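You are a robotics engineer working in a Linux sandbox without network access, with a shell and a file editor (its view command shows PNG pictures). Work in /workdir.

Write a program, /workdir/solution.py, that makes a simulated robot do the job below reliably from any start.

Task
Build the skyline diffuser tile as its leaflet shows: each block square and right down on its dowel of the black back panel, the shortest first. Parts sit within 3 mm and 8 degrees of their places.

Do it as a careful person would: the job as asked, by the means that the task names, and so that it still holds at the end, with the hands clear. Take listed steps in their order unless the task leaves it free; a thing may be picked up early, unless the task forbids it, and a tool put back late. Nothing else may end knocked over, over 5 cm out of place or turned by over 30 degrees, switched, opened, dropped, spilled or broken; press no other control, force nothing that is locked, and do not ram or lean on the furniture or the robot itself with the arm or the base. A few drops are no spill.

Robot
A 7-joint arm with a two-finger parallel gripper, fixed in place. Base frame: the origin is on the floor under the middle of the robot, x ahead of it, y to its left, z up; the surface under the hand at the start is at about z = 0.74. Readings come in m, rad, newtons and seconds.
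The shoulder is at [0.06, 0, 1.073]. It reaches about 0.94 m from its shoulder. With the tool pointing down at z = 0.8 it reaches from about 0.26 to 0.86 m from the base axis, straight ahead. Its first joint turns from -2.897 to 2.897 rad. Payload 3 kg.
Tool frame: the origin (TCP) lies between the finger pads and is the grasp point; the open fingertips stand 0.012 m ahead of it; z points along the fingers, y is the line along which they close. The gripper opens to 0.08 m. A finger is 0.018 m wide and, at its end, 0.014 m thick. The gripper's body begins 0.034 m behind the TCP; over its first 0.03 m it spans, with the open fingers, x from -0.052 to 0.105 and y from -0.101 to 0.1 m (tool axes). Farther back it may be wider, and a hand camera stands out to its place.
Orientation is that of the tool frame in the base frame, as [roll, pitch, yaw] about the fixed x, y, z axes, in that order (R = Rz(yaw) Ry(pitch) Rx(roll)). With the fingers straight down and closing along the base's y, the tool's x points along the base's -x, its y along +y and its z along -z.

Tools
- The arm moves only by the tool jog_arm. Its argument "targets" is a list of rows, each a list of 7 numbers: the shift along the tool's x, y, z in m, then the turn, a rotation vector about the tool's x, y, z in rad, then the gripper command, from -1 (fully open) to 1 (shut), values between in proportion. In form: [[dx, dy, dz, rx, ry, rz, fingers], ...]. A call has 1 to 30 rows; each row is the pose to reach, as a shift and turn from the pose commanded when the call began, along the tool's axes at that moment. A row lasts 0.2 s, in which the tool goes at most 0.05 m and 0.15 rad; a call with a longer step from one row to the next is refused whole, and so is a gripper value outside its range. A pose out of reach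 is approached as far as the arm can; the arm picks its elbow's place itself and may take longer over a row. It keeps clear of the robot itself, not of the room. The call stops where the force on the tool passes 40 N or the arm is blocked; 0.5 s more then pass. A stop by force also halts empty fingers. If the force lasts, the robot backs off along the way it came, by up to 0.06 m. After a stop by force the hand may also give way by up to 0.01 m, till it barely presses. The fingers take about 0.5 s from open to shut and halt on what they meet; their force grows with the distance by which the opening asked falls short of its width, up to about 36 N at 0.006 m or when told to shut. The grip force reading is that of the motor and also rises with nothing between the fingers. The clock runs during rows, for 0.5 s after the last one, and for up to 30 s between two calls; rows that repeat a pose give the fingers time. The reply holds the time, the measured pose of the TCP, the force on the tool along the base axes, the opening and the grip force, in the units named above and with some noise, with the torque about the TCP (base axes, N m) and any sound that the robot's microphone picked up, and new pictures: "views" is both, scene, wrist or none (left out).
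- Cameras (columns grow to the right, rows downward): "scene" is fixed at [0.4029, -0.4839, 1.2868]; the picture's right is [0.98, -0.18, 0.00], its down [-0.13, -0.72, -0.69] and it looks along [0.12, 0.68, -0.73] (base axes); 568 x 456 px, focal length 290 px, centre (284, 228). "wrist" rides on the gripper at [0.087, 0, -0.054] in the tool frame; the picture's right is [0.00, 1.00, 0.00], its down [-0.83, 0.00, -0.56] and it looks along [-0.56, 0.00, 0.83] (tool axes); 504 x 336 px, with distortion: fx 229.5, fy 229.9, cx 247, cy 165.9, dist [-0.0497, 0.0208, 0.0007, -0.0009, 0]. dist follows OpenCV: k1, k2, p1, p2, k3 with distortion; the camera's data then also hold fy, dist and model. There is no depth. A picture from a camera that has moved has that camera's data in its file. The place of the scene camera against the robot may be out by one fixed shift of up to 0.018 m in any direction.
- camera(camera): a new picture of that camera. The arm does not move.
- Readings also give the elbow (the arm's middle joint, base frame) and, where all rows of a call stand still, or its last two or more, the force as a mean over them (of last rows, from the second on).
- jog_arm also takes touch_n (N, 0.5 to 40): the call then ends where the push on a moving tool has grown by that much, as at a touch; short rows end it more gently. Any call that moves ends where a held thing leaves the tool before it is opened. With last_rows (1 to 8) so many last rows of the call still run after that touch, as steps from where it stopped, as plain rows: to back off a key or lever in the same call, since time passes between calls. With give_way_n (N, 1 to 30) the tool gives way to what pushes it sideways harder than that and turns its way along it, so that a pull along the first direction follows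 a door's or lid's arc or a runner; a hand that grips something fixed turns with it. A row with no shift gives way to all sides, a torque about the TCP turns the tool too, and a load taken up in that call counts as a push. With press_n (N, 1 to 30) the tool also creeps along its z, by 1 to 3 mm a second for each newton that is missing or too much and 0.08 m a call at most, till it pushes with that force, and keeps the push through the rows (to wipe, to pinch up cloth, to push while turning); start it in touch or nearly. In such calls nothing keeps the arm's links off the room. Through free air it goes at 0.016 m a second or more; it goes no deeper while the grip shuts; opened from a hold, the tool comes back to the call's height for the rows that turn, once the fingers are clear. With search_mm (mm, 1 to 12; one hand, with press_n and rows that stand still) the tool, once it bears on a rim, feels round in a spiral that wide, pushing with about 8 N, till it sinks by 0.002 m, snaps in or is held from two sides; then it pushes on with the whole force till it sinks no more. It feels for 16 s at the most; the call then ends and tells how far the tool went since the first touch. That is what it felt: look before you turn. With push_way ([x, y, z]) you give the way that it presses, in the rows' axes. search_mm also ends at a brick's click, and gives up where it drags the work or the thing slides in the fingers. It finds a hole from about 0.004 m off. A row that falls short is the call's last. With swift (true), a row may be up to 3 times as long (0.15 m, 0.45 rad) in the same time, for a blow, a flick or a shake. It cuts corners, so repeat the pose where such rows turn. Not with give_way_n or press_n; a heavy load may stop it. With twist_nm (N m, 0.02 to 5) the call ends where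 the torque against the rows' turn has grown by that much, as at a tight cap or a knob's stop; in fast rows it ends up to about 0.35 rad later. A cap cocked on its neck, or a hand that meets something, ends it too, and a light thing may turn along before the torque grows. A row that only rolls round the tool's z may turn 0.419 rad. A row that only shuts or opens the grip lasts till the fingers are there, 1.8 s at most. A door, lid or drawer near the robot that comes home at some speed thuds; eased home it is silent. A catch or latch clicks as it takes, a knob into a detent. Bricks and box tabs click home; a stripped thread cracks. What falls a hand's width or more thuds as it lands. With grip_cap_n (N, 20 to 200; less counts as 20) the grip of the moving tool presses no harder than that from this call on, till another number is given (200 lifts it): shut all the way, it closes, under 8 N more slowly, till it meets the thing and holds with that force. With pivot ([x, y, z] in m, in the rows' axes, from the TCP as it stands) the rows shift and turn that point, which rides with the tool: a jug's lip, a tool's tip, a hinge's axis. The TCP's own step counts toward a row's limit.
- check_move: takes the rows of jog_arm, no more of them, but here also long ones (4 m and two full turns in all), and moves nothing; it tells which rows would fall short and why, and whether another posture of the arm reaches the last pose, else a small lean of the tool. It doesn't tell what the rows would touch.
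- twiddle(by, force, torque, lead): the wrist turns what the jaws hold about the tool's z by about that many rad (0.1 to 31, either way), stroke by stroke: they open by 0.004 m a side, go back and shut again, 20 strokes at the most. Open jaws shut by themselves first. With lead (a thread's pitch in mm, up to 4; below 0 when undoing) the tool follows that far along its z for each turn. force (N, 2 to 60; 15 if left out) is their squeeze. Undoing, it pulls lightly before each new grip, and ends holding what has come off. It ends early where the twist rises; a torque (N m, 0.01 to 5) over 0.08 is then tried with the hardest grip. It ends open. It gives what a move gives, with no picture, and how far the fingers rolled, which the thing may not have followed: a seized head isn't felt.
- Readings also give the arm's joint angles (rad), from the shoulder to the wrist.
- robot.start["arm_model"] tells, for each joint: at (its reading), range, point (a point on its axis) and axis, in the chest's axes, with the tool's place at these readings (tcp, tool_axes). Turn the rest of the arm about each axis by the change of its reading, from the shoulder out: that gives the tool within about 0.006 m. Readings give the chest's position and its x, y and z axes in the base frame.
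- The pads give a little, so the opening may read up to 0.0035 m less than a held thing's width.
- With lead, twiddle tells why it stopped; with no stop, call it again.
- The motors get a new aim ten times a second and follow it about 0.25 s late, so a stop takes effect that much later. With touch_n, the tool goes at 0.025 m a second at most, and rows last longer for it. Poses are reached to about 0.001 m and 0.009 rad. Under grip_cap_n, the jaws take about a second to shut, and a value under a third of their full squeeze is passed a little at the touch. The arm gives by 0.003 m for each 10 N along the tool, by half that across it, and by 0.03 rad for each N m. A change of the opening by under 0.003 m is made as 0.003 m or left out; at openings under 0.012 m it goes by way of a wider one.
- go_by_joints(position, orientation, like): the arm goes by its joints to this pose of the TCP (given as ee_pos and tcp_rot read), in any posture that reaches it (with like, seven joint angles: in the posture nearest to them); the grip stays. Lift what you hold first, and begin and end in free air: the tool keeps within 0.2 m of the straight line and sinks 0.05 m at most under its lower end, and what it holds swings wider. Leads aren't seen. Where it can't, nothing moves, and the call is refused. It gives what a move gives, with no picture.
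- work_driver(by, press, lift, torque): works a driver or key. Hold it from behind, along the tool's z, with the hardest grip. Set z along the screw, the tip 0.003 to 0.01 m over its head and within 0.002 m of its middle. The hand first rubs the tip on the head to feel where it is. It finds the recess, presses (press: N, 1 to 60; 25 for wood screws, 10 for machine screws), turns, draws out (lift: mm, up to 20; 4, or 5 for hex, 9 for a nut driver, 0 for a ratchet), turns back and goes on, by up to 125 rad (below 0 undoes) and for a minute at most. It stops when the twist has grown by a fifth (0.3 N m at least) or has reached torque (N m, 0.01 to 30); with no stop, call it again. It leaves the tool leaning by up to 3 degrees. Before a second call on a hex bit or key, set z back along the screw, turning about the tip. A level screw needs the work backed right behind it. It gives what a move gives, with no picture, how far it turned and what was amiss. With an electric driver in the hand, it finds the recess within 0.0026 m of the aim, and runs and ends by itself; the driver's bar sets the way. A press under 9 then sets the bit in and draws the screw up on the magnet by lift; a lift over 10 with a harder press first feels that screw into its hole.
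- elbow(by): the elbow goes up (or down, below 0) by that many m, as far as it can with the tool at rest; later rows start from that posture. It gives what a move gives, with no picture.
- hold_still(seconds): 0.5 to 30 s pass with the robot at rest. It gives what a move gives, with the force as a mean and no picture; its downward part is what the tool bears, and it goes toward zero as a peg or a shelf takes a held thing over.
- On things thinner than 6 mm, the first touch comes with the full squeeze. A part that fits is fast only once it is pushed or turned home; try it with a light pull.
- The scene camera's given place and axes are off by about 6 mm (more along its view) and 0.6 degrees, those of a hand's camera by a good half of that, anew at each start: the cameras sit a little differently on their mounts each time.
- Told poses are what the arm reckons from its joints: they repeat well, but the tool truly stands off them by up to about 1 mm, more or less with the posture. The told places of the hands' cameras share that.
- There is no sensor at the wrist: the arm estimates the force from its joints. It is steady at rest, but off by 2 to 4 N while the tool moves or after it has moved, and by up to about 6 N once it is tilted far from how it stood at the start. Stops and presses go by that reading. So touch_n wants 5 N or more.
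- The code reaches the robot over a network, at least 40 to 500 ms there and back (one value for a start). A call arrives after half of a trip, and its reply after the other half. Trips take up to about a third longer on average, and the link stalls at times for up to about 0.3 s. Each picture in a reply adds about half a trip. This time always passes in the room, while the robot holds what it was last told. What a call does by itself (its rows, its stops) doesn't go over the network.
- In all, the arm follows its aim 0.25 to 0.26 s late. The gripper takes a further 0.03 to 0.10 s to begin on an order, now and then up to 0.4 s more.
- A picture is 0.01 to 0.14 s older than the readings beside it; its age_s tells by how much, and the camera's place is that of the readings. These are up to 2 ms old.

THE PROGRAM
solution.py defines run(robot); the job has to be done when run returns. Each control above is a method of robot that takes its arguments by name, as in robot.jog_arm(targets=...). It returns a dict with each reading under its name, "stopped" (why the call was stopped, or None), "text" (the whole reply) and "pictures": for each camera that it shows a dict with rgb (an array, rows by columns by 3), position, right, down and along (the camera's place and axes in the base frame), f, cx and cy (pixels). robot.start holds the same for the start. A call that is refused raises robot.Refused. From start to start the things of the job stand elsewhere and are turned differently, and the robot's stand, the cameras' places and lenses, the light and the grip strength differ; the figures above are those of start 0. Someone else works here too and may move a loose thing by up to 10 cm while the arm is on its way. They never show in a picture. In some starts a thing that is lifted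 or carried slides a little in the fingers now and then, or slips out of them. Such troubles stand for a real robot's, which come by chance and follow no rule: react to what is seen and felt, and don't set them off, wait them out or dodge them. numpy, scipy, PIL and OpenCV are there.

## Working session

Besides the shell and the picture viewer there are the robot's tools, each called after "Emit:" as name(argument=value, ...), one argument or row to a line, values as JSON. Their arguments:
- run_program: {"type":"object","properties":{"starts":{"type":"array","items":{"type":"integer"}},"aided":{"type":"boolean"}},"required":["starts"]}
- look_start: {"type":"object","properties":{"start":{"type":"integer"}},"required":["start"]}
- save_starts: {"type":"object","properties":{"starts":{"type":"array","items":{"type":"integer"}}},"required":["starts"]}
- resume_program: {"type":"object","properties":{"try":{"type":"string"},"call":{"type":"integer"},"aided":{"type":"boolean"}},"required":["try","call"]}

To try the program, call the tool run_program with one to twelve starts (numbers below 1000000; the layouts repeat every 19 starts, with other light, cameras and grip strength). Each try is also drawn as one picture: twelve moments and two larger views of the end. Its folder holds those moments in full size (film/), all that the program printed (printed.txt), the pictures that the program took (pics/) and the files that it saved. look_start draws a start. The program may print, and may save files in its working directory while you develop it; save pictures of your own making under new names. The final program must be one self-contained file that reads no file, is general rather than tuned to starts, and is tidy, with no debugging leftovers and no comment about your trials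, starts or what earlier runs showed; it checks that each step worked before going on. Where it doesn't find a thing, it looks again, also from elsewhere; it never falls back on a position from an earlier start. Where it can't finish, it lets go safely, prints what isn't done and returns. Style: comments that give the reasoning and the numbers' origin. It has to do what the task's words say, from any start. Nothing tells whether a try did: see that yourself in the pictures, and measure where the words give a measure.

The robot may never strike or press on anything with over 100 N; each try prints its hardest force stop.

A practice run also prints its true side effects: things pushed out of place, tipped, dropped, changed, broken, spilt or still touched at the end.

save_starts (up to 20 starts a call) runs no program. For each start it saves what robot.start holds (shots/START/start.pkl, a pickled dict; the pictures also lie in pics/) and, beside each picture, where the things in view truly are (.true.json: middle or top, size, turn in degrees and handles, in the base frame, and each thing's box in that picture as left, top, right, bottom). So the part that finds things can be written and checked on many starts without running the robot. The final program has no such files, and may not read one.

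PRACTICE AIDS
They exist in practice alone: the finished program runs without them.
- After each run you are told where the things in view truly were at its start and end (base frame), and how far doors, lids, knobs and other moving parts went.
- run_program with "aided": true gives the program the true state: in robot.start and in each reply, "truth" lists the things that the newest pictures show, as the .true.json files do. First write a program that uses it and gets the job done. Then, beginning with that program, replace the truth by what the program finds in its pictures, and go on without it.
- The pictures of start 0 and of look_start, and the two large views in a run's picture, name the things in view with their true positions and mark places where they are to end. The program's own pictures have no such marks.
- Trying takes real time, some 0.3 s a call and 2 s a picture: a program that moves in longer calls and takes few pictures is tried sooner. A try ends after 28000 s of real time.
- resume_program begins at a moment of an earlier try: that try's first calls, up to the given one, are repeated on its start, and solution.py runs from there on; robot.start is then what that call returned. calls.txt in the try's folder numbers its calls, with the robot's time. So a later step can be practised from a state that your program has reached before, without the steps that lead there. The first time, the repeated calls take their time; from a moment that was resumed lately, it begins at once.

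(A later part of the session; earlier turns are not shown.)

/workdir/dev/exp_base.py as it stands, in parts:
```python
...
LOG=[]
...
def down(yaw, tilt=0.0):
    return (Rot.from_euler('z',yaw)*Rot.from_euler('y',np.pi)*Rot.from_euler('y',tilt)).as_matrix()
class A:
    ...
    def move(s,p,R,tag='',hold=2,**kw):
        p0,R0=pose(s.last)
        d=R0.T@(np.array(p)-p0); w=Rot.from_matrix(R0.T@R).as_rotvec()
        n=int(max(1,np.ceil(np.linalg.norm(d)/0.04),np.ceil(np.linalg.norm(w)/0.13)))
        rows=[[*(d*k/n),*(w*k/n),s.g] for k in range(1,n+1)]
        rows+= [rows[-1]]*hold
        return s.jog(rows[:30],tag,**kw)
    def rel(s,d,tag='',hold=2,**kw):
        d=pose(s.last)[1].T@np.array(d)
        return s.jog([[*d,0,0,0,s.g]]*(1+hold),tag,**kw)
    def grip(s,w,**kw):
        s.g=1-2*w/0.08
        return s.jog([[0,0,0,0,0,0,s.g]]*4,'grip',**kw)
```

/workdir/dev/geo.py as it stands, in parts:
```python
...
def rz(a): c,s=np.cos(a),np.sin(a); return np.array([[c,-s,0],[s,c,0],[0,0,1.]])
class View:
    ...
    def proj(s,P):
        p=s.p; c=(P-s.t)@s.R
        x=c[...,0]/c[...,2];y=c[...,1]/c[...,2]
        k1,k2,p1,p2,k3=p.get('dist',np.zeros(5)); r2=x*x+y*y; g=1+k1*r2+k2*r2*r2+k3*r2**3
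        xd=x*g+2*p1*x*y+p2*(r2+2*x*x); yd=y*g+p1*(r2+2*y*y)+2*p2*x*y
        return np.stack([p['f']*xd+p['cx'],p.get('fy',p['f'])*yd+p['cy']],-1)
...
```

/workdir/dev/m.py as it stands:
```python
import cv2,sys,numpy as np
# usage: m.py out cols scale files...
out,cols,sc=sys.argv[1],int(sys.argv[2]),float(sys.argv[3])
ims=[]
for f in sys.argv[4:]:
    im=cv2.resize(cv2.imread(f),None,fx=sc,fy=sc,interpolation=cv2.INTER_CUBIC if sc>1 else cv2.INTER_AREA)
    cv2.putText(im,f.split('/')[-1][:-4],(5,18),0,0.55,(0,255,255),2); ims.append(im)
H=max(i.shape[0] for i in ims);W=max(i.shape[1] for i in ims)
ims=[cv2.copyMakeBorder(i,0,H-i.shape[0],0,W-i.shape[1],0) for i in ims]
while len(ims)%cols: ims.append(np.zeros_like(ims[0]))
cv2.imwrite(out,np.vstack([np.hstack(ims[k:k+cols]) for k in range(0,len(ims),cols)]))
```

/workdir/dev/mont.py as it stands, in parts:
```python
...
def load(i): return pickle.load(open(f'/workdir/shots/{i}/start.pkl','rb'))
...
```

Emit:
run_program(
  starts=[0],
)

```text
start 0: the program ran to its end; ended at 140 s after 91 calls; force stops 0; side effects: none; picture: runs/003_start0/film.png
truly, at the start (base frame, m): white diffuser block middle [0.758, 0.208, 0.754], turned 62.0 degrees; white diffuser block middle [0.557, -0.037, 0.754], turned -110.0 degrees; orange diffuser block middle [0.746, -0.25, 0.762], turned -167.0 degrees; orange diffuser block middle [0.556, 0.072, 0.762], turned -110.0 degrees; teal diffuser block middle [0.778, 0.105, 0.769], turned 23.0 degrees; teal diffuser block middle [0.584, -0.163, 0.769], turned -101.0 degrees; grey diffuser block middle [0.677, -0.327, 0.777], turned -84.0 degrees; grey diffuser block middle [0.498, 0.185, 0.777], turned 53.0 degrees; brown diffuser block middle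 [0.824, -0.144, 0.784], turned 94.0 degrees; brown diffuser block middle [0.619, 0.168, 0.784], turned -155.0 degrees
truly, at the end (base frame, m): white diffuser block middle [0.758, 0.208, 0.754], turned 62.0 degrees; white diffuser block middle [0.564, -0.039, 0.754], turned -82.0 degrees; orange diffuser block middle [0.746, -0.25, 0.762], turned -167.0 degrees; orange diffuser block middle [0.556, 0.072, 0.762], turned -110.0 degrees; teal diffuser block middle [0.778, 0.105, 0.769], turned 23.0 degrees; teal diffuser block middle [0.584, -0.163, 0.769], turned -101.0 degrees; grey diffuser block middle [0.677, -0.327, 0.777], turned -84.0 degrees; grey diffuser block middle [0.498, 0.185, 0.777], turned 53.0 degrees; brown diffuser block middle [0.824, -0.144, 0.784], turned 94.0 degrees; brown diffuser block middle [0.619, 0.168, 0.784], turned -155.0 degrees; diffuser leaflet middle [1.004, -0.015, 0.873], turned -90.0 degrees; snake plant middle [0.59, 0.44, 0.8], turned -180.0 degrees
, -3.138] F [-0.83, 1.34, 3.37] M [-0.19, -0.03, 0.12] w 0.0 26.3  
up t 120.2 [0.6678, 0.0655, 0.7978] [-3.14, 0.0, -3.138] F [-1.49, 0.32, 0.37] M [-0.16, -0.21, -0.05] w 0.0 27.1  
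off [0, 0.003] t 121.5 [0.6678, 0.0697, 0.7899] [-3.14, 0.0, -3.138] F [-1.35, 1.17, 2.13] M [-0.25, -0.09, 0.03] w 0.0 26.7  
touch t 123.3 [0.6678, 0.0701, 0.7779] [-3.14, 0.0, -3.138] F [-1.9, 0.8, 3.6] M [-0.27, -0.1, 0.09] w 0.0 27.0 stopped in row 2: the force on the tool changed by as much as was asked; the commanded pose now lies on the row's line, as far along as the tool got {'stopped in row 2': "the force on the tool changed by as much as was asked; the commanded pose now lies on the row's line, as far along as the tool got"}
rest t 124.7 [0.6679, 0.0702, 0.7779] [3.142, 0.0, -3.138] F [-1.43, 0.96, 2.8] M [-0.26, -0.11, 0.08] w 0.0 26.4  
up t 126.1 [0.6682, 0.07, 0.798] [-3.14, 0.0, -3.138] F [-1.77, 0.9, 1.41] M [-0.19, -0.18, 0.07] w 0.0 26.6  
off [0, -0.003] t 127.5 [0.6681, 0.0641, 0.79] [-3.14, 0.0, -3.138] F [-1.53, 0.44, 0.36] M [-0.24, -0.12, -0.01] w 0.0 26.0  
touch t 129.3 [0.6683, 0.0644, 0.7781] [3.142, 0.0, -3.138] F [-2.4, -1.1, 2.5] M [-0.05, -0.24, 0.11] w 0.0 26.1 stopped in row 2: the force on the tool changed by as much as was asked; the commanded pose now lies on the row's line, as far along as the tool got {'stopped in row 2': "the force on the tool changed by as much as was asked; the commanded pose now lies on the row's line, as far along as the tool got"}
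rest t 130.7 [0.6684, 0.0645, 0.7781] [3.142, 0.0, -3.138] F [-1.87, -1.01, 1.66] M [-0.05, -0.25, 0.12] w 0.0 26.4  
up t 132.1 [0.6684, 0.0644, 0.7976] [3.142, 0.0, -3.138] F [-0.02, 0.66, -0.83] M [-0.14, 0.02, 0.05] w 0.0 26.0  
hover2 t 133.6 [0.6682, 0.0673, 0.79] [3.142, 0.0, -3.138] F [-0.55, 0.11, 2.16] M [-0.14, -0.05, 0.09] w 0.0 26.2  
touch t 135.6 [0.6684, 0.0675, 0.7779] [-3.14, 0.0, -3.138] F [-3.0, 0.1, 2.1] M [-0.1, -0.27, 0.05] w 0.0 26.3 stopped in row 1: the force on the tool changed by as much as was asked; the commanded pose now lies on the row's line, as far along as the tool got {'stopped in row 1': "the force on the tool changed by as much as was asked; the commanded pose now lies on the row's line, as far along as the tool got"}
grip t 137.6 [0.6684, 0.0675, 0.7779] [-3.14, 0.0, -3.138] F [-2.69, 0.36, 1.11] M [-0.14, -0.27, 0.05] w 0.0546 0.0  
up t 139.2 [0.6676, 0.0674, 0.8182] [-3.14, 0.0, -3.138] F [-0.65, 0.17, 1.03] M [-0.11, 0.06, 0.02] w 0.0546 0.0
```

```bash
cd /workdir; head -24 runs/003_start0/printed.txt | cut -c1-330; P=runs/003_start0/pics; ls $P | head -30; python3 dev/m.py /tmp/a.png 3 1.0 $P/00[1-6]_wrist.png
```

```text
above t 2.1 [0.5571, -0.0368, 0.8501] [-3.14, -0.003, 2.792] F [-0.28, -0.33, 0.32] M [-0.11, -0.09, 0.09] w 0.0801 0.1  
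down t 4.0 [0.5571, -0.0374, 0.7596] [3.141, 0.004, 2.793] F [-1.74, 1.25, 1.07] M [-0.25, -0.3, 0.02] w 0.0801 0.1  
grip t 6.0 [0.5572, -0.0375, 0.7597] [3.141, 0.004, 2.793] F [-2.44, 1.28, 1.05] M [-0.24, -0.3, 0.01] w 0.0399 35.9  
lift t 7.6 [0.5566, -0.0367, 0.8686] [3.141, 0.002, 2.793] F [0.4, 1.0, -1.0] M [-0.23, -0.01, 0.08] w 0.0 26.1 stopped in row 4: the held thing left the tool; the commanded pose is now the measured one {'stopped in row 4': 'the held thing left the tool; the commanded pose is now the measured one'}
over t 9.8 [0.6676, 0.0672, 0.8702] [-3.138, 0.002, -3.14] F [-1.13, 2.16, 0.35] M [-0.32, -0.13, 0.04] w 0.0 26.4  
hover t 11.4 [0.6683, 0.067, 0.8147] [3.138, 0.002, -3.14] F [0.59, 1.22, 1.14] M [-0.18, 0.09, -0.02] w 0.0 26.5  
hover2 t 12.9 [0.6678, 0.0672, 0.7901] [3.138, -0.004, 3.141] F [-0.26, 0.83, 1.39] M [-0.17, 0.06, -0.02] w 0.0 26.3  
step t 14.5 [0.6677, 0.0672, 0.7882] [3.138, -0.004, 3.141] F [0.36, 0.39, 0.7] M [-0.19, 0.04, -0.01] w 0.0 26.2  
step t 16.0 [0.6677, 0.0672, 0.7862] [3.138, -0.004, 3.141] F [-0.14, -0.21, 0.7] M [-0.1, 0.04, 0.06] w 0.0 26.5  
step t 17.5 [0.6679, 0.067, 0.7845] [3.138, -0.004, 3.141] F [0.1, 0.82, 0.44] M [-0.2, 0.08, 0.0] w 0.0 25.9  
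step t 18.9 [0.668, 0.0671, 0.7823] [3.138, -0.004, 3.141] F [-0.19, 0.19, 0.98] M [-0.24, 0.0, 0.06] w 0.0 26.1  
step t 20.3 [0.6679, 0.0671, 0.7805] [3.138, -0.004, 3.141] F [-0.09, 0.28, 1.07] M [-0.19, 0.02, 0.04] w 0.0 26.4  
step t 21.7 [0.6678, 0.0671, 0.7785] [3.138, -0.004, 3.141] F [-0.54, 1.23, 1.48] M [-0.34, -0.06, 0.07] w 0.0 26.8  
step t 23.2 [0.6679, 0.0671, 0.778] [3.138, -0.002, 3.141] F [-2.16, 0.65, 6.32] M [-0.34, 0.01, 0.05] w 0.0 26.4  
step t 24.6 [0.6679, 0.0671, 0.778] [3.138, -0.002, 3.141] F [-4.39, 0.46, 10.67] M [-0.33, 0.04, 0.04] w 0.0 25.7  
step t 26.1 [0.6678, 0.0671, 0.778] [3.138, -0.002, 3.141] F [-6.41, 0.26, 14.84] M [-0.36, 0.06, 0.04] w 0.0 26.4  
step t 27.6 [0.6678, 0.0671, 0.778] [3.138, 0.0, 3.142] F [-8.26, 0.06, 18.99] M [-0.34, 0.09, 0.03] w 0.0 26.6  
step t 29.0 [0.6678, 0.0671, 0.778] [3.138, 0.0, 3.142] F [-10.29, -0.16, 23.31] M [-0.36, 0.11, 0.04] w 0.0 26.3  
step t 30.4 [0.6678, 0.0671, 0.778] [3.138, 0.0, 3.142] F [-12.44, -0.37, 27.76] M [-0.35, 0.13, 0.03] w 0.0 26.2  
look t 31.9 [0.6678, 0.0671, 0.778] [3.138, 0.0, 3.142] F [-12.35, -0.36, 27.75] M [-0.36, 0.14, 0.06] w 0.0 26.5  
 t 33.4 [0.6678, 0.0671, 0.778] [3.138, 0.0, 3.142] F [-12.37, -0.37, 27.75] M [-0.36, 0.13, 0.07] w 0.0 26.4  
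 t 34.9 [0.6678, 0.0671, 0.778] [3.138, 0.0, 3.142] F [-12.4, -0.4, 27.74] M [-0.36, 0.12, 0.05] w 0.0 26.4  
 t 36.3 [0.6678, 0.0671, 0.778] [3.138, 0.0, 3.142] F [-12.41, -0.42, 27.78] M [-0.36, 0.12, 0.06] w 0.0 26.7  
 t 37.7 [0.6678, 0.0671, 0.778] [3.138, 0.0, 3.142] F [-12.41, -0.42, 27.8] M [-0.35, 0.14, 0.05] w 0.0 26.2  
000_scene.json
000_scene.png
000_wrist.json
000_wrist.png
001_wrist.json
001_wrist.png
002_wrist.json
002_wrist.png
003_wrist.json
003_wrist.png
005_wrist.json
005_wrist.png
007_wrist.json
007_wrist.png
009_wrist.json
009_wrist.png
025_wrist.json
025_wrist.png
064_wrist.json
064_wrist.png
110_wrist.json
110_wrist.png
112_wrist.json
112_wrist.png
113_wrist.json
113_wrist.png
```

View /tmp/a.png

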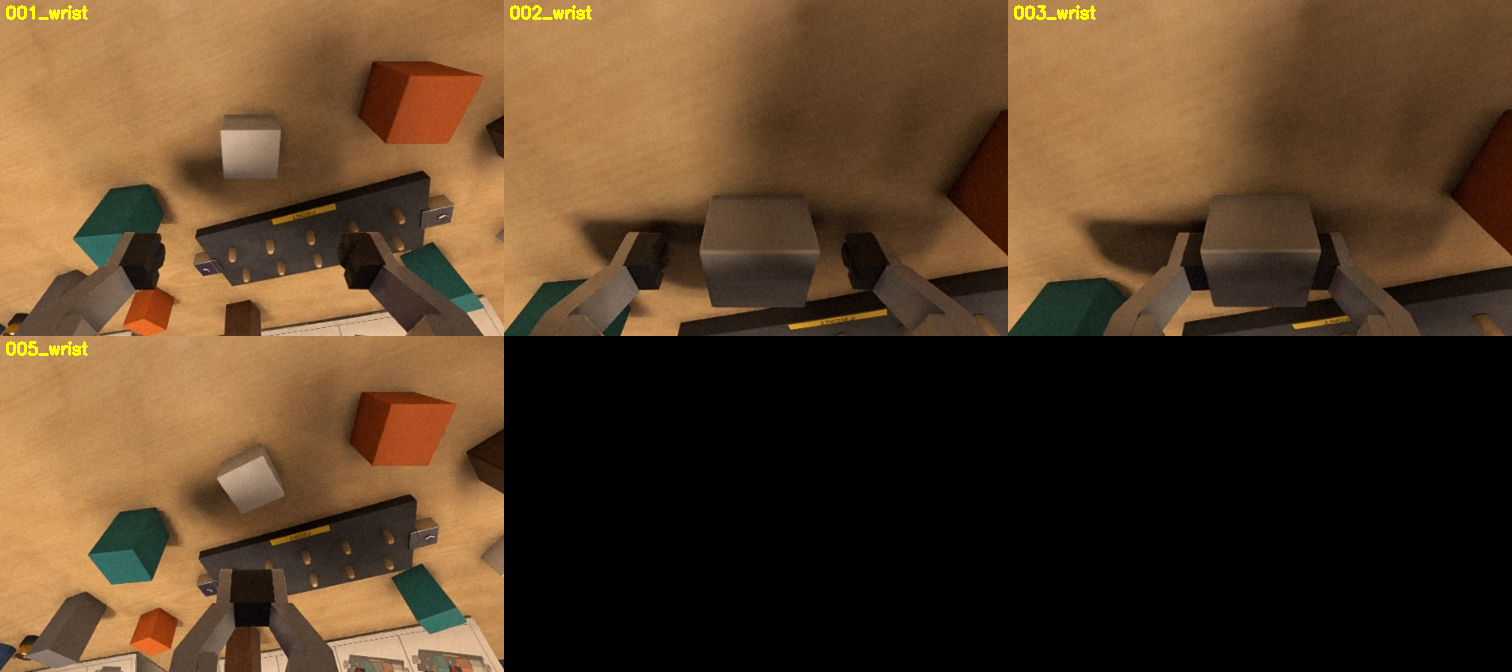

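```bash
cd /workdir; cat >> dev/exp_base.py <<'E'
def pick(a,name,near,depth=0.008,yaw0=0.0):
    for k in range(4):
        r=a.r.camera(camera='scene')
        t=min([t for t in r['truth'] if name in t['name']],key=lambda t:np.hypot(t['centre'][0]-near[0],t['centre'][1]-near[1]))
        print(t)
        yaw=yaw0+(np.radians(t['yaw'])-yaw0+np.pi/4)%(np.pi/2)-np.pi/4
        x,y,_=t['centre']; top=t['foot_top_z'][1]
        a.g=-1
        a.move([x,y,top+0.07],down(yaw),'above')
        a.move([x,y,top-depth],down(yaw),'down')
        a.grip(0)
        r=a.move([x,y,top+0.12],down(yaw),'lift',views='wrist')
        if r['width']>0.03: return
E
cat dev/exp_base.py > solution.py; cat >> solution.py <<'E'
def run(robot):
    a=A(robot)
    pick(a,'white',[0.557,-0.037])
    D=np.array([0.6886-0.0205-0.0001,-0.0149+0.082,0])
    a.move(D+[0,0,0.87],down(0),'over')
    a.move(D+[0,0,0.815],down(0),'hover',views='wrist')
    a.move(D+[0,0,0.790],down(0),'hover2',views='wrist')
    for k in range(14):
        r=a.rel([0,0,-0.002],'step')
        if r['mean force'][2]>15: break
    a.rel([0,0,0],'look',views='wrist')
    a.rel([0,0,0.011],'up')
    for d in ([1,0,0],[0,1,0]):
        d=np.array(d)*0.001
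        for s in (1,1,1,-1,-1,-1,-1,-1,-1,1,1,1): a.rel(d*s,'side')
    a.rel([0,0,0.02],'up')
    a.move(D+[0,0,0.790],down(0),'hover2',views='wrist')
    for off in ([0.001,0],[0.002,0],[0.003,0],[-0.002,0],[-0.003,0],[0,0.002],[0,-0.002],[0,0.003],[0,-0.003]):
        a.move(D+[*off,0.790],down(0),'off %s'%off)
        a.rel([0,0,-0.02],'touch',touch_n=10)
        a.rel([0,0,0.02],'up')
    a.move(D+[0,0,0.790],down(0),'hover2',views='wrist')
    a.rel([0,0,-0.025],'touch',touch_n=15)
    a.grip(0.055,views='wrist')
    a.rel([0,0,0.04],'up',views='wrist')
    pickle.dump(LOG,open('log.pkl','wb'))
    print('\n'*3000)
E
```

```text
(no output)
```

Emit:
run_program(
  starts=[0],
  aided=true,
)

```text
start 0: the program ran to its end; ended at 123 s after 80 calls; force stops 0; side effects: none; picture: runs/004_start0/film.png
truly, at the start (base frame, m): white diffuser block middle [0.758, 0.208, 0.754], turned 62.0 degrees; white diffuser block middle [0.557, -0.037, 0.754], turned -110.0 degrees; orange diffuser block middle [0.746, -0.25, 0.762], turned -167.0 degrees; orange diffuser block middle [0.556, 0.072, 0.762], turned -110.0 degrees; teal diffuser block middle [0.778, 0.105, 0.769], turned 23.0 degrees; teal diffuser block middle [0.584, -0.163, 0.769], turned -101.0 degrees; grey diffuser block middle [0.677, -0.327, 0.777], turned -84.0 degrees; grey diffuser block middle [0.498, 0.185, 0.777], turned 53.0 degrees; brown diffuser block middle [0.824, -0.144, 0.784], turned 94.0 degrees; brown diffuser block middle [0.619, 0.168, 0.784], turned -155.0 degrees
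truly, at the end (base frame, m): white diffuser block middle [0.758, 0.208, 0.754], turned 62.0 degrees; white diffuser block middle [0.669, 0.066, 0.766], turned -90.0 degrees; orange diffuser block middle [0.746, -0.25, 0.762], turned -167.0 degrees; orange diffuser block middle [0.556, 0.072, 0.762], turned -110.0 degrees; teal diffuser block middle [0.778, 0.105, 0.769], turned 23.0 degrees; teal diffuser block middle [0.584, -0.163, 0.769], turned -101.0 degrees; grey diffuser block middle [0.677, -0.327, 0.777], turned -84.0 degrees; grey diffuser block middle [0.498, 0.185, 0.777], turned 53.0 degrees; brown diffuser block middle [0.824, -0.144, 0.784], turned 94.0 degrees; brown diffuser block middle [0.619, 0.168, 0.784], turned -155.0 degrees; diffuser leaflet middle [1.004, -0.015, 0.873], turned -90.0 degrees; snake plant middle [0.59, 0.44, 0.8], turned -180.0 degrees
```

```bash
cd /workdir; R=$(ls -d runs/* | tail -1); grep -v '^$' $R/printed.txt | cut -c1-175
```

```text
{'name': 'white diffuser block', 'centre': [0.557, -0.037, 0.754], 'size': [0.04, 0.04, 0.028], 'yaw': -110.0, 'tilt': 0, 'foot_top_z': [0.74, 0.768]}
above t 2.5 [0.557, -0.0367, 0.8374] [-3.14, -0.003, 2.794] F [-0.47, 0.85, 0.41] M [-0.12, -0.06, 0.16] w 0.0801 0.1  
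down t 4.2 [0.5573, -0.0376, 0.7605] [-3.14, 0.004, 2.794] F [-1.65, 1.54, -0.2] M [-0.22, -0.19, 0.08] w 0.0801 0.2  
grip t 6.2 [0.5574, -0.0376, 0.7606] [-3.14, 0.004, 2.794] F [-1.67, 1.8, -0.08] M [-0.21, -0.2, 0.07] w 0.0399 35.7  
lift t 8.2 [0.5564, -0.0372, 0.8879] [3.136, -0.003, 2.785] F [-1.35, 0.69, -1.19] M [-0.18, -0.26, -0.06] w 0.0399 35.6  
over t 10.4 [0.6685, 0.0673, 0.8693] [-3.138, 0.002, -3.138] F [-1.12, 2.3, -0.83] M [-0.55, -0.18, -0.01] w 0.0399 36.0  
hover t 12.1 [0.6671, 0.0676, 0.8157] [-3.138, 0.002, -3.138] F [0.82, 0.96, -0.18] M [-0.09, 0.13, 0.12] w 0.0399 36.2  
hover2 t 13.7 [0.668, 0.0665, 0.7896] [3.135, -0.005, 3.136] F [-0.69, 0.44, -0.63] M [-0.12, 0.05, 0.0] w 0.0399 35.7  
step t 15.3 [0.6681, 0.0666, 0.7881] [3.135, -0.005, 3.136] F [-0.47, -0.23, 1.06] M [-0.06, 0.06, 0.01] w 0.0399 36.0  
step t 16.7 [0.6683, 0.0666, 0.7862] [3.135, -0.005, 3.136] F [-0.23, -0.34, 0.36] M [-0.02, 0.05, 0.03] w 0.0399 36.3  
step t 18.1 [0.6684, 0.0668, 0.7842] [3.135, -0.003, 3.136] F [1.03, 0.43, 0.83] M [-0.07, 0.03, 0.06] w 0.0399 35.9  
step t 19.5 [0.6689, 0.0666, 0.7828] [3.134, -0.002, 3.136] F [2.82, -0.03, 2.44] M [-0.07, -0.06, 0.05] w 0.0399 36.1  
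step t 21.0 [0.6697, 0.067, 0.7816] [3.134, 0.0, 3.136] F [3.28, 1.0, 4.37] M [-0.25, -0.15, 0.03] w 0.0399 36.3  
step t 22.4 [0.6695, 0.0671, 0.7782] [3.134, -0.002, 3.136] F [3.64, 1.96, 1.96] M [-0.38, -0.1, 0.03] w 0.0399 35.9  
step t 23.8 [0.6697, 0.0672, 0.7769] [3.134, -0.002, 3.136] F [3.12, 2.2, 2.15] M [-0.41, -0.16, 0.08] w 0.0399 35.9  
step t 25.2 [0.6695, 0.067, 0.7743] [3.134, -0.002, 3.136] F [1.98, 1.83, 2.81] M [-0.43, -0.28, 0.03] w 0.0399 35.3  
step t 26.7 [0.6695, 0.0672, 0.7727] [3.134, -0.002, 3.136] F [2.81, 1.96, 3.51] M [-0.4, -0.15, -0.02] w 0.0399 36.1  
step t 28.1 [0.6695, 0.0672, 0.7724] [3.138, 0.0, 3.136] F [0.49, 1.36, 8.09] M [-0.48, -0.11, -0.02] w 0.0399 36.8  
step t 29.5 [0.6695, 0.0671, 0.7724] [3.14, 0.0, 3.138] F [-0.5, 2.84, 11.75] M [-0.55, -0.18, -0.02] w 0.0399 36.2  
step t 31.0 [0.6695, 0.0671, 0.7723] [3.14, 0.0, 3.136] F [-1.38, 2.65, 13.37] M [-0.53, -0.18, 0.01] w 0.0399 35.9  
step t 32.4 [0.6698, 0.0672, 0.7723] [3.14, 0.005, 3.136] F [-3.38, 0.39, 18.45] M [-0.46, -0.39, 0.01] w 0.0399 36.2  
look t 33.8 [0.6699, 0.0673, 0.7722] [3.138, 0.005, 3.136] F [-2.12, 1.13, 18.83] M [-0.46, -0.33, -0.01] w 0.0399 36.2  
up t 35.5 [0.6696, 0.0667, 0.7739] [3.135, 0.002, 3.137] F [7.02, -0.16, -3.05] M [-0.09, -0.11, 0.02] w 0.0399 35.7  
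side t 36.9 [0.6696, 0.0668, 0.7741] [3.134, -0.002, 3.137] F [4.61, -0.38, -2.27] M [-0.07, -0.07, 0.01] w 0.0399 35.9  
side t 38.3 [0.6696, 0.0668, 0.7747] [3.135, -0.005, 3.136] F [0.92, -0.18, -1.09] M [-0.08, 0.01, 0.02] w 0.0399 36.0  
side t 39.7 [0.6709, 0.0669, 0.775] [3.135, -0.005, 3.136] F [-2.1, -0.62, -0.32] M [-0.02, -0.03, 0.05] w 0.0399 36.1  
side t 41.1 [0.67, 0.0671, 0.7752] [3.135, -0.005, 3.136] F [-0.38, -0.08, -0.08] M [-0.06, 0.07, 0.05] w 0.0399 36.0  
side t 42.6 [0.6696, 0.0671, 0.7751] [3.136, -0.003, 3.136] F [2.64, -1.11, -0.8] M [-0.03, 0.1, 0.05] w 0.0399 35.8  
side t 44.0 [0.6696, 0.0673, 0.7751] [3.135, -0.002, 3.136] F [4.0, -1.13, -0.95] M [-0.04, 0.07, 0.04] w 0.0399 36.1  
side t 45.4 [0.6695, 0.0673, 0.7752] [3.135, 0.002, 3.138] F [6.99, 0.69, -2.5] M [-0.04, 0.03, 0.04] w 0.0399 36.5  
side t 46.8 [0.6695, 0.0672, 0.7753] [3.135, 0.004, 3.136] F [9.85, 0.47, -3.25] M [-0.06, 0.04, 0.03] w 0.0399 36.6  
side t 48.2 [0.6694, 0.0671, 0.7753] [3.135, 0.005, 3.136] F [12.53, 0.29, -4.01] M [-0.05, 0.0, 0.04] w 0.0399 36.0  
side t 49.7 [0.6694, 0.0671, 0.7754] [3.135, 0.004, 3.136] F [8.77, 0.38, -1.17] M [-0.05, 0.04, 0.04] w 0.0399 36.5  
side t 51.1 [0.6694, 0.067, 0.7754] [3.135, 0.002, 3.138] F [6.28, 0.58, -0.39] M [-0.08, 0.06, 0.05] w 0.0399 36.0  
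side t 52.6 [0.6695, 0.0672, 0.775] [3.135, -0.002, 3.136] F [3.46, -0.76, 0.13] M [-0.04, 0.04, 0.04] w 0.0399 35.9  
side t 54.1 [0.6694, 0.0674, 0.775] [3.135, -0.002, 3.136] F [4.12, -0.91, -1.16] M [-0.03, 0.03, 0.03] w 0.0399 35.9  
side t 55.5 [0.6696, 0.0681, 0.7753] [3.136, -0.002, 3.136] F [3.25, -2.03, -0.75] M [-0.06, 0.01, 0.06] w 0.0399 36.6  
side t 56.9 [0.6695, 0.0682, 0.7753] [3.138, -0.002, 3.134] F [5.05, -4.49, -1.42] M [-0.1, 0.0, 0.06] w 0.0399 36.0  
side t 58.4 [0.6695, 0.0681, 0.7753] [3.137, -0.004, 3.136] F [3.26, -3.01, -0.74] M [-0.08, 0.02, 0.05] w 0.0399 36.1  
side t 59.9 [0.6695, 0.0681, 0.7753] [3.137, -0.002, 3.136] F [3.93, -1.36, -0.94] M [-0.05, 0.02, 0.05] w 0.0399 36.3  
side t 61.3 [0.6695, 0.0681, 0.7753] [3.135, -0.002, 3.138] F [4.47, 0.36, -1.14] M [-0.01, 0.02, 0.05] w 0.0399 35.9  
side t 62.7 [0.6693, 0.0673, 0.7755] [3.135, -0.002, 3.138] F [4.63, 1.46, -1.2] M [-0.06, 0.01, 0.06] w 0.0399 35.5  
side t 64.2 [0.6694, 0.0667, 0.7752] [3.133, -0.002, 3.138] F [4.68, 2.31, -1.61] M [-0.05, 0.01, 0.05] w 0.0399 36.1  
side t 65.6 [0.6694, 0.0667, 0.7753] [3.133, -0.002, 3.138] F [5.36, 4.31, -2.08] M [0.01, 0.01, 0.04] w 0.0399 35.9  
side t 67.0 [0.6694, 0.0667, 0.7753] [3.133, -0.002, 3.138] F [4.79, 2.55, -1.8] M [0.0, 0.02, 0.04] w 0.0399 36.3  
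side t 68.5 [0.6694, 0.0667, 0.7752] [3.135, -0.002, 3.138] F [3.3, 0.72, 0.26] M [-0.02, 0.03, 0.04] w 0.0399 35.9  
side t 69.8 [0.6694, 0.0668, 0.7752] [3.135, -0.002, 3.136] F [3.68, -0.78, -1.34] M [-0.05, 0.04, 0.04] w 0.0399 36.2  
up t 71.3 [0.6685, 0.0672, 0.7945] [3.134, -0.005, 3.136] F [-1.26, 0.86, -0.01] M [-0.04, 0.01, -0.03] w 0.0399 36.0  
hover2 t 72.7 [0.6676, 0.0674, 0.7904] [-3.138, 0.002, -3.138] F [-1.56, 1.81, 1.8] M [-0.21, -0.11, 0.0] w 0.0399 35.8  
off [0.001, 0] t 74.3 [0.6688, 0.0667, 0.7902] [-3.138, 0.002, -3.138] F [-1.34, 1.86, 1.14] M [-0.24, 0.0, -0.07] w 0.0399 35.9  
touch t 76.4 [0.6699, 0.0671, 0.7721] [-3.14, 0.002, 3.14] F [-0.06, -0.53, 5.49] M [-0.22, 0.15, 0.03] w 0.0399 36.5  
up t 77.8 [0.6693, 0.0671, 0.7901] [-3.14, 0.0, 3.14] F [-0.08, 0.29, 0.19] M [-0.13, -0.04, -0.09] w 0.0399 36.1  
off [0.002, 0] t 79.2 [0.6693, 0.0671, 0.7901] [-3.14, 0.0, 3.14] F [-0.01, 0.39, 0.4] M [-0.12, -0.04, -0.08] w 0.0399 36.2  
touch t 81.2 [0.6702, 0.067, 0.7723] [-3.142, 0.002, 3.14] F [-0.29, 1.85, 4.12] M [-0.41, 0.1, -0.06] w 0.0399 35.8  
up t 82.7 [0.6702, 0.0666, 0.7902] [-3.14, 0.0, 3.14] F [-0.76, 0.86, -0.82] M [-0.28, -0.1, -0.11] w 0.0399 36.5  
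off [0.003, 0] t 84.1 [0.6713, 0.0673, 0.7898] [-3.14, 0.0, 3.14] F [-0.89, 0.71, -0.71] M [-0.22, -0.16, -0.09] w 0.0399 36.3  
touch t 86.1 [0.6708, 0.068, 0.7719] [-3.142, 0.0, 3.14] F [-1.4, 1.0, 3.2] M [-0.29, -0.07, 0.0] w 0.0399 35.4 stopped in row 2: the force on the tool changed by as much as w
up t 87.5 [0.6705, 0.0678, 0.7918] [-3.14, 0.0, 3.14] F [-0.96, 0.63, 0.05] M [-0.19, -0.11, -0.11] w 0.0399 36.5  
off [-0.002, 0] t 88.9 [0.6661, 0.0671, 0.7896] [-3.14, 0.0, 3.14] F [-0.28, 2.37, 1.39] M [-0.31, -0.07, -0.05] w 0.0399 35.6  
touch t 90.4 [0.6667, 0.0675, 0.7856] [-3.14, 0.0, 3.14] F [-1.1, 2.5, 1.0] M [-0.3, -0.1, 0.03] w 0.0399 35.7 stopped in row 1: the force on the tool changed by as much as wa
up t 91.8 [0.6663, 0.0672, 0.8054] [-3.14, 0.0, 3.14] F [-1.39, 0.71, -1.02] M [-0.23, -0.19, -0.08] w 0.0399 35.5  
off [-0.003, 0] t 93.3 [0.6647, 0.0677, 0.7904] [-3.14, 0.0, 3.14] F [-0.79, 1.1, 0.75] M [-0.3, -0.04, -0.01] w 0.0399 36.5  
touch t 94.8 [0.6649, 0.0677, 0.7856] [-3.14, 0.0, 3.14] F [0.6, 0.6, 2.5] M [-0.2, 0.04, 0.06] w 0.0399 36.0 stopped in row 1: the force on the tool changed by as much as was
up t 96.3 [0.6644, 0.0675, 0.8058] [-3.14, 0.0, 3.14] F [-1.55, -0.18, 1.55] M [-0.04, -0.2, 0.05] w 0.0399 36.1  
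off [0, 0.002] t 97.7 [0.6685, 0.0689, 0.7898] [-3.142, 0.0, 3.14] F [0.16, 1.68, -0.15] M [-0.26, -0.01, -0.01] w 0.0399 35.7  
touch t 99.7 [0.6696, 0.0683, 0.7714] [-3.142, 0.002, 3.14] F [2.58, 0.96, 4.75] M [-0.35, 0.05, 0.0] w 0.0399 36.2 stopped in row 3: the force on the tool changed by as much 
up t 101.2 [0.6698, 0.0685, 0.7914] [-3.14, 0.0, 3.14] F [-1.52, -0.49, 0.22] M [-0.01, -0.24, -0.03] w 0.0399 35.9  
off [0, -0.002] t 102.6 [0.6672, 0.0646, 0.7902] [-3.14, 0.0, 3.14] F [-0.17, -0.03, -0.67] M [-0.05, -0.03, 0.01] w 0.0399 35.9  
touch t 104.2 [0.6687, 0.0659, 0.7822] [3.138, 0.007, 3.142] F [-0.2, 0.7, 1.8] M [-0.06, 0.01, -0.05] w 0.0399 35.9 stopped in row 1: the force on the tool changed by as much
up t 105.7 [0.668, 0.0646, 0.8015] [3.14, 0.005, -3.141] F [-1.13, 0.69, 0.42] M [-0.29, -0.2, 0.01] w 0.0399 36.0  
off [0, 0.003] t 107.1 [0.6679, 0.0705, 0.7898] [-3.138, -0.005, 3.142] F [-0.66, 0.57, 1.23] M [-0.21, -0.13, 0.05] w 0.0399 36.3  
touch t 109.1 [0.6693, 0.0684, 0.7717] [-3.137, 0.0, 3.139] F [2.78, -2.77, 2.86] M [-0.23, -0.2, 0.12] w 0.0399 36.0  
up t 110.5 [0.6679, 0.0707, 0.7901] [-3.138, -0.005, -3.141] F [-1.25, -0.29, 0.57] M [-0.07, -0.13, 0.01] w 0.0399 36.6  
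off [0, -0.003] t 111.9 [0.6679, 0.0637, 0.7899] [3.138, 0.005, 3.141] F [-0.78, 1.67, 1.13] M [-0.3, -0.12, -0.08] w 0.0399 36.2  
touch t 113.9 [0.6694, 0.0669, 0.7722] [3.134, 0.01, -3.14] F [1.83, 6.32, 3.91] M [-0.12, -0.02, 0.03] w 0.0399 36.0  
up t 115.3 [0.6676, 0.0639, 0.7896] [3.138, 0.005, 3.14] F [-0.33, 2.7, 0.83] M [-0.32, 0.04, 0.1] w 0.0399 36.3  
hover2 t 116.7 [0.669, 0.0664, 0.7899] [-3.14, 0.0, 3.14] F [-1.29, 1.21, 0.59] M [-0.19, -0.11, 0.06] w 0.0399 36.3  
touch t 119.1 [0.6696, 0.0668, 0.7714] [-3.136, 0.003, 3.14] F [-3.95, 0.84, 14.04] M [-0.15, 0.02, 0.1] w 0.0399 36.2 stopped in row 3: the force on the tool changed by as mu
grip t 120.9 [0.6695, 0.0717, 0.7715] [-3.141, 0.004, -3.14] F [-1.71, 8.13, 0.78] M [0.06, -0.22, 0.02] w 0.0536 0.0  
up t 122.5 [0.6701, 0.0665, 0.811] [-3.136, 0.004, 3.139] F [-0.22, 1.12, 0.63] M [-0.14, 0.12, 0.07] w 0.0549 0.1  
```

```bash
cd /workdir; cat > dev/t3.py <<'E'
from geo import *
import json
import matplotlib; matplotlib.use('Agg'); import matplotlib.pyplot as plt
E
python3 -c "import matplotlib; print(matplotlib.__version__)"; python3 -c "import sklearn"; cat > dev/t3.py <<'E'
from geo import *
import json,time
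def template(res):
    x,y=np.meshgrid(np.arange(-.135,.1351,res/3),np.arange(-.135,.1351,res/3),indexing='ij')
    return x,y
def paint(x,y):
    im=np.zeros(x.shape+(3,),np.float32); im[:]=(200,155,95)
    im[(abs(x)<.0505)&(abs(y)<.112)]=(65,60,58)
    im[(x>-.0505)&(x<-.0425)&(abs(y)<.03)]=(230,180,50)
    im[np.hypot(abs(x)-.0205,(y+.0205)%.041-.0205)+1.0*(abs(y)>.1)<.0045]=(170,125,80)
    im[(abs(x)<.013)&(abs(y)>.107)&(abs(y)<.134)]=(150,135,130)
    return im
def find(v,res=0.004):
    xs=np.arange(-0.3,1.0,res); ys=np.arange(-0.95,0.95,res)
    X,Y=np.meshgrid(xs,ys,indexing='ij'); P=np.stack([X,Y,0*X+0.752],-1)
    uv=v.proj(P).astype(np.float32); c=(P-v.t)@v.R
    bad=(c[...,2]<0.05)|(np.hypot(c[...,0],c[...,1])>2.2*c[...,2])
    uv[bad]=-9
    top=cv2.remap(cv2.GaussianBlur(v.rgb,(0,0),0.6),uv[...,0],uv[...,1],cv2.INTER_LINEAR)
    top=np.sqrt(top)
    g=np.arange(-34,35)*res
    x,y=np.meshgrid(g,g,indexing='ij'); best=[]
    for a in np.radians(np.arange(0,360,5)):
        u=x*np.cos(a)+y*np.sin(a); w=-x*np.sin(a)+y*np.cos(a)
        m=((abs(u)<.068)&(abs(w)<.13)).astype(np.float32)
        t=np.sqrt(cv2.GaussianBlur(paint(u,w),(0,0),0.7)); t=(t-(t*m[...,None]).sum((0,1))/m.sum())*m[...,None]
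        num=cv2.matchTemplate(top,t.astype(np.float32),cv2.TM_CCORR)
        s1=cv2.filter2D(top,-1,m)[34:-34,34:-34]; s2=cv2.filter2D((top**2).sum(2),-1,m)[34:-34,34:-34]
        sc=num/np.sqrt((np.maximum(s2-(s1**2).sum(2)/m.sum(),0)+m.sum()*0.5)*(t**2).sum())
        i,j=np.unravel_index(np.argmax(sc),sc.shape); best.append((sc[i,j],xs[i+34],ys[j+34],a))
    best.sort(reverse=True)
    sec=[b for b in best if np.hypot(b[1]-best[0][1],b[2]-best[0][2])>0.08]
    return best[0],sec[0][0] if sec else 0
for i in range(19):
    s=pickle.load(open(f'/workdir/shots/{i}/start.pkl','rb'))
    out=''
    for c in('scene','wrist'):
        t=time.time(); b,s2=find(View(s['pictures'][c])); out+=' | %.2f (%.2f) %.3f %.3f %4.0f'%(b[0],s2,b[1],b[2],np.degrees(b[3]))
    T=json.load(open(f'/workdir/shots/{i}/pics/000_scene.true.json'))['things']
    r=[np.hypot(t['centre'][0]-.06,t['centre'][1]) for t in T if 'block' in t['name']]
    print(i,out,'%.1fs'%(time.time()-t),'blocks r %.2f %.2f'%(min(r),max(r)),len(r))
E
cd dev; python3 t3.py
```

```text
0  | 0.80 (0.63) 0.672 -0.034    0 | 0.74 (0.47) 0.680 -0.010    0 3.8s blocks r 0.48 0.78 10
1  | 0.85 (0.62) 0.540 -0.010    0 | 0.75 (0.66) 0.536 -0.022    0 4.0s blocks r 0.34 0.66 10
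2  | 0.69 (0.56) 0.328 -0.014   45 | 0.86 (0.71) 0.432 0.406   45 3.7s blocks r 0.33 0.71 10
3  | 0.70 (0.63) 0.540 0.142    0 | 0.65 (0.53) 0.536 0.146    5 3.7s blocks r 0.34 0.69 10
4  | 0.76 (0.59) 0.528 0.062    0 | 0.74 (0.61) 0.536 0.074    0 3.8s blocks r 0.32 0.68 10
5  | 0.79 (0.58) 0.532 -0.014    0 | 0.76 (0.55) 0.536 -0.014    0 3.8s blocks r 0.27 0.64 10
6  | 0.93 (0.60) 0.428 0.478   45 | 0.54 (0.50) 0.652 0.426  165 4.1s blocks r 0.42 0.75 10
7  | 0.84 (0.58) 0.432 0.554   45 | 0.72 (0.70) 0.604 0.158  250 3.9s blocks r 0.45 0.86 10
8  | 0.80 (0.66) 0.536 0.050    0 | 0.83 (0.50) 0.540 0.030    0 4.0s blocks r 0.29 0.63 10
9  | 0.92 (0.53) 0.364 0.562   45 | 0.49 (0.48) 0.644 0.078  240 3.8s blocks r 0.44 0.81 10
10  | 0.83 (0.67) 0.528 0.038    0 | 0.72 (0.56) 0.540 0.034    0 4.1s blocks r 0.30 0.66 10
11  | 0.73 (0.54) 0.540 0.150  355 | 0.70 (0.63) 0.536 0.126    0 4.7s blocks r 0.32 0.64 10
12  | 0.80 (0.62) 0.540 0.026    0 | 0.74 (0.57) 0.536 0.034    0 4.1s blocks r 0.29 0.66 10
13  | 0.90 (0.61) 0.360 0.546   45 | 0.72 (0.70) 0.636 0.094  245 4.2s blocks r 0.45 0.76 10
14  | 0.91 (0.66) 0.388 0.434   45 | 0.64 (0.61) 0.860 -0.110   70 4.2s blocks r 0.37 0.75 10
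15  | 0.86 (0.60) 0.312 0.522   45 | 0.69 (0.52) 0.860 0.070  240 4.3s blocks r 0.35 0.78 10
16  | 0.66 (0.53) 0.532 -0.010    0 | 0.80 (0.55) 0.540 -0.010    0 4.2s blocks r 0.32 0.65 10
17  | 0.80 (0.63) 0.540 0.126    0 | 0.75 (0.71) 0.536 0.138    0 4.2s blocks r 0.28 0.74 10
18  | 0.81 (0.64) 0.540 0.042    0 | 0.69 (0.67) 0.856 0.054  295 4.6s blocks r 0.25 0.67 10Traceback (most recent call last):
  File "<string>", line 1, in <module>
    import matplotlib; print(matplotlib.__version__)
    ^^^^^^^^^^^^^^^^^
ModuleNotFoundError: No module named 'matplotlib'
Traceback (most recent call last):
  File "<string>", line 1, in <module>
    import sklearn
ModuleNotFoundError: No module named 'sklearn'
/workdir/dev/t3.py:16: RuntimeWarning: overflow encountered in cast
  uv=v.proj(P).astype(np.float32); c=(P-v.t)@v.R
```

Emit:
save_starts(
  starts=[19,20,21,22,23,24,25,26,27,28,29,30,31,32,33,34,35,36,37],
)

```text
shots/19: start.pkl, pics/000_scene.true.json, pics/000_wrist.true.json
shots/20: start.pkl, pics/000_scene.true.json, pics/000_wrist.true.json
shots/21: start.pkl, pics/000_scene.true.json, pics/000_wrist.true.json
shots/22: start.pkl, pics/000_scene.true.json, pics/000_wrist.true.json
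shots/23: start.pkl, pics/000_scene.true.json, pics/000_wrist.true.json
shots/24: start.pkl, pics/000_scene.true.json, pics/000_wrist.true.json
shots/25: start.pkl, pics/000_scene.true.json, pics/000_wrist.true.json
shots/26: start.pkl, pics/000_scene.true.json, pics/000_wrist.true.json
shots/27: start.pkl, pics/000_scene.true.json, pics/000_wrist.true.json
shots/28: start.pkl, pics/000_scene.true.json, pics/000_wrist.true.json
shots/29: start.pkl, pics/000_scene.true.json, pics/000_wrist.true.json
shots/30: start.pkl, pics/000_scene.true.json, pics/000_wrist.true.json
shots/31: start.pkl, pics/000_scene.true.json, pics/000_wrist.true.json
shots/32: start.pkl, pics/000_scene.true.json, pics/000_wrist.true.json
shots/33: start.pkl, pics/000_scene.true.json, pics/000_wrist.true.json
shots/34: start.pkl, pics/000_scene.true.json, pics/000_wrist.true.json
shots/35: start.pkl, pics/000_scene.true.json, pics/000_wrist.true.json
shots/36: start.pkl, pics/000_scene.true.json, pics/000_wrist.true.json
shots/37: start.pkl, pics/000_scene.true.json, pics/000_wrist.true.json
```

```bash
cd /workdir/dev; cat > t4.py <<'E'
from geo import *
import json
data={}
tabs=[]
for i in range(38):
    s=pickle.load(open(f'/workdir/shots/{i}/start.pkl','rb'))
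    v=View(s['pictures']['wrist']); T=json.load(open(f'/workdir/shots/{i}/pics/000_wrist.true.json'))['things']
    T=[t for t in T if 'block' in t['name']]
    sm=cv2.GaussianBlur(v.rgb,(0,0),1.2)
    def col(P):
        u=v.proj(np.array(P))
        if not(5<u[0]<498 and 5<u[1]<228): return None
        return sm[int(u[1]),int(u[0])]
    r,g,b=sm.transpose(2,0,1)+1
    m=(r>90)&(g/r>.62)&(g/r<.92)&(b/r>.3)&(b/r<.66)
    tab=np.median(sm[m],0); tabs.append(tab)
    for t in T:
        n=t['name'].split()[0]; c=np.array(t['centre']); h=t['size'][2]; R=rz(np.radians(t['yaw']))
        k=col(c+[0,0,h/2])
        if k is not None: data.setdefault(n+' top',[]).append(np.log((k+1)/(tab+1)))
        for d in(R[:,0],-R[:,0],R[:,1],-R[:,1]):
            p=c+d*.02; e=v.t-p
            if d@e/np.linalg.norm(e)>0.35:
                k=col(p)
                if k is not None: data.setdefault(n+' side',[]).append(np.log((k+1)/(tab+1)))
    idx=np.argwhere(m); 
    for y,x in idx[np.random.default_rng(0).choice(len(idx),30)]: data.setdefault('table',[]).append(np.log((sm[y,x]+1)/(tab+1)))
tabs=np.array(tabs); print('table rgb',np.percentile(tabs,[0,50,100],axis=0).round(),'g/r',np.percentile(tabs[:,1]/tabs[:,0],[0,50,100]).round(2),'b/r',np.percentile(tabs[:,2]/tabs[:,0],[0,50,100]).round(2))
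for k,d in sorted(data.items()):
    d=np.array(d); f=np.c_[d.mean(1),d[:,0]-d[:,1],d[:,2]-d[:,1]]
    print('%-12s'%k,len(d),*[nm+str(np.percentile(f[:,j],[3,15,50,85,97]).round(2)) for j,nm in enumerate(['L','rg','bg'])])
for i in (0,7):
  for k in (i,i+19):
    print([ (t['centre'][:2],t['yaw']) for t in json.load(open(f'/workdir/shots/{k}/pics/000_scene.true.json'))['things']][:6])
E
python3 t4.py
```

```text
table rgb [[143. 110.  71.]
 [177. 133.  85.]
 [224. 171. 107.]] g/r [0.7  0.75 0.88] b/r [0.43 0.48 0.6 ]
brown side   48 L[-1.72 -1.53 -1.26 -1.08 -0.92] rg[0.18 0.21 0.24 0.29 0.34] bg[-0.41 -0.29 -0.17 -0.09 -0.04]
brown top    41 L[-1.04 -0.94 -0.74 -0.53 -0.42] rg[0.07 0.11 0.14 0.17 0.22] bg[0.   0.04 0.1  0.16 0.19]
grey side    46 L[-1.15 -1.03 -0.73 -0.58 -0.44] rg[-0.15 -0.12 -0.09 -0.04  0.02] bg[0.11 0.17 0.25 0.31 0.36]
grey top     34 L[-0.47 -0.26 -0.2  -0.07  0.01] rg[-0.22 -0.2  -0.18 -0.15 -0.14] bg[0.29 0.34 0.38 0.4  0.42]
orange side  39 L[-1.7  -1.45 -1.12 -0.89 -0.81] rg[0.56 0.59 0.62 0.69 0.74] bg[-1.25 -1.11 -0.85 -0.72 -0.61]
orange top   50 L[-0.58 -0.42 -0.3  -0.18 -0.06] rg[0.41 0.43 0.45 0.5  0.53] bg[-0.53 -0.47 -0.37 -0.28 -0.24]
table        1140 L[-0.59 -0.29 -0.01  0.14  0.26] rg[-0.08 -0.03 -0.    0.04  0.09] bg[-0.12 -0.06 -0.    0.08  0.25]
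teal side    59 L[-1.58 -1.29 -1.06 -0.93 -0.83] rg[-1.01 -0.97 -0.89 -0.77 -0.67] bg[0.13 0.17 0.24 0.29 0.32]
teal top     44 L[-0.62 -0.51 -0.43 -0.27 -0.22] rg[-1.05 -1.02 -0.91 -0.81 -0.75] bg[0.28 0.31 0.37 0.41 0.43]
white side   45 L[-0.8  -0.66 -0.35 -0.2  -0.1 ] rg[-0.07 -0.06 -0.01  0.05  0.11] bg[-0.06  0.02  0.1   0.18  0.22]
white top    45 L[0.17 0.24 0.4  0.48 0.58] rg[-0.21 -0.19 -0.15 -0.11 -0.09] bg[0.19 0.23 0.28 0.32 0.35]
[([0.758, 0.208], 62.0), ([0.557, -0.037], -110.0), ([0.746, -0.25], -167.0), ([0.556, 0.072], -110.0), ([0.778, 0.105], 23.0), ([0.584, -0.163], -101.0)]
[([0.758, 0.208], 62.0), ([0.557, -0.037], -110.0), ([0.746, -0.25], -167.0), ([0.556, 0.072], -110.0), ([0.778, 0.105], 23.0), ([0.584, -0.163], -101.0)]
[([0.361, 0.801], -63.0), ([0.378, 0.438], 113.0), ([0.521, 0.343], -7.0), ([0.293, 0.469], -31.0), ([0.357, 0.692], 129.0), ([0.374, 0.329], 44.0)]
[([0.361, 0.801], -63.0), ([0.378, 0.438], 113.0), ([0.521, 0.343], -7.0), ([0.293, 0.469], -31.0), ([0.357, 0.692], 129.0), ([0.374, 0.329], 44.0)]
```

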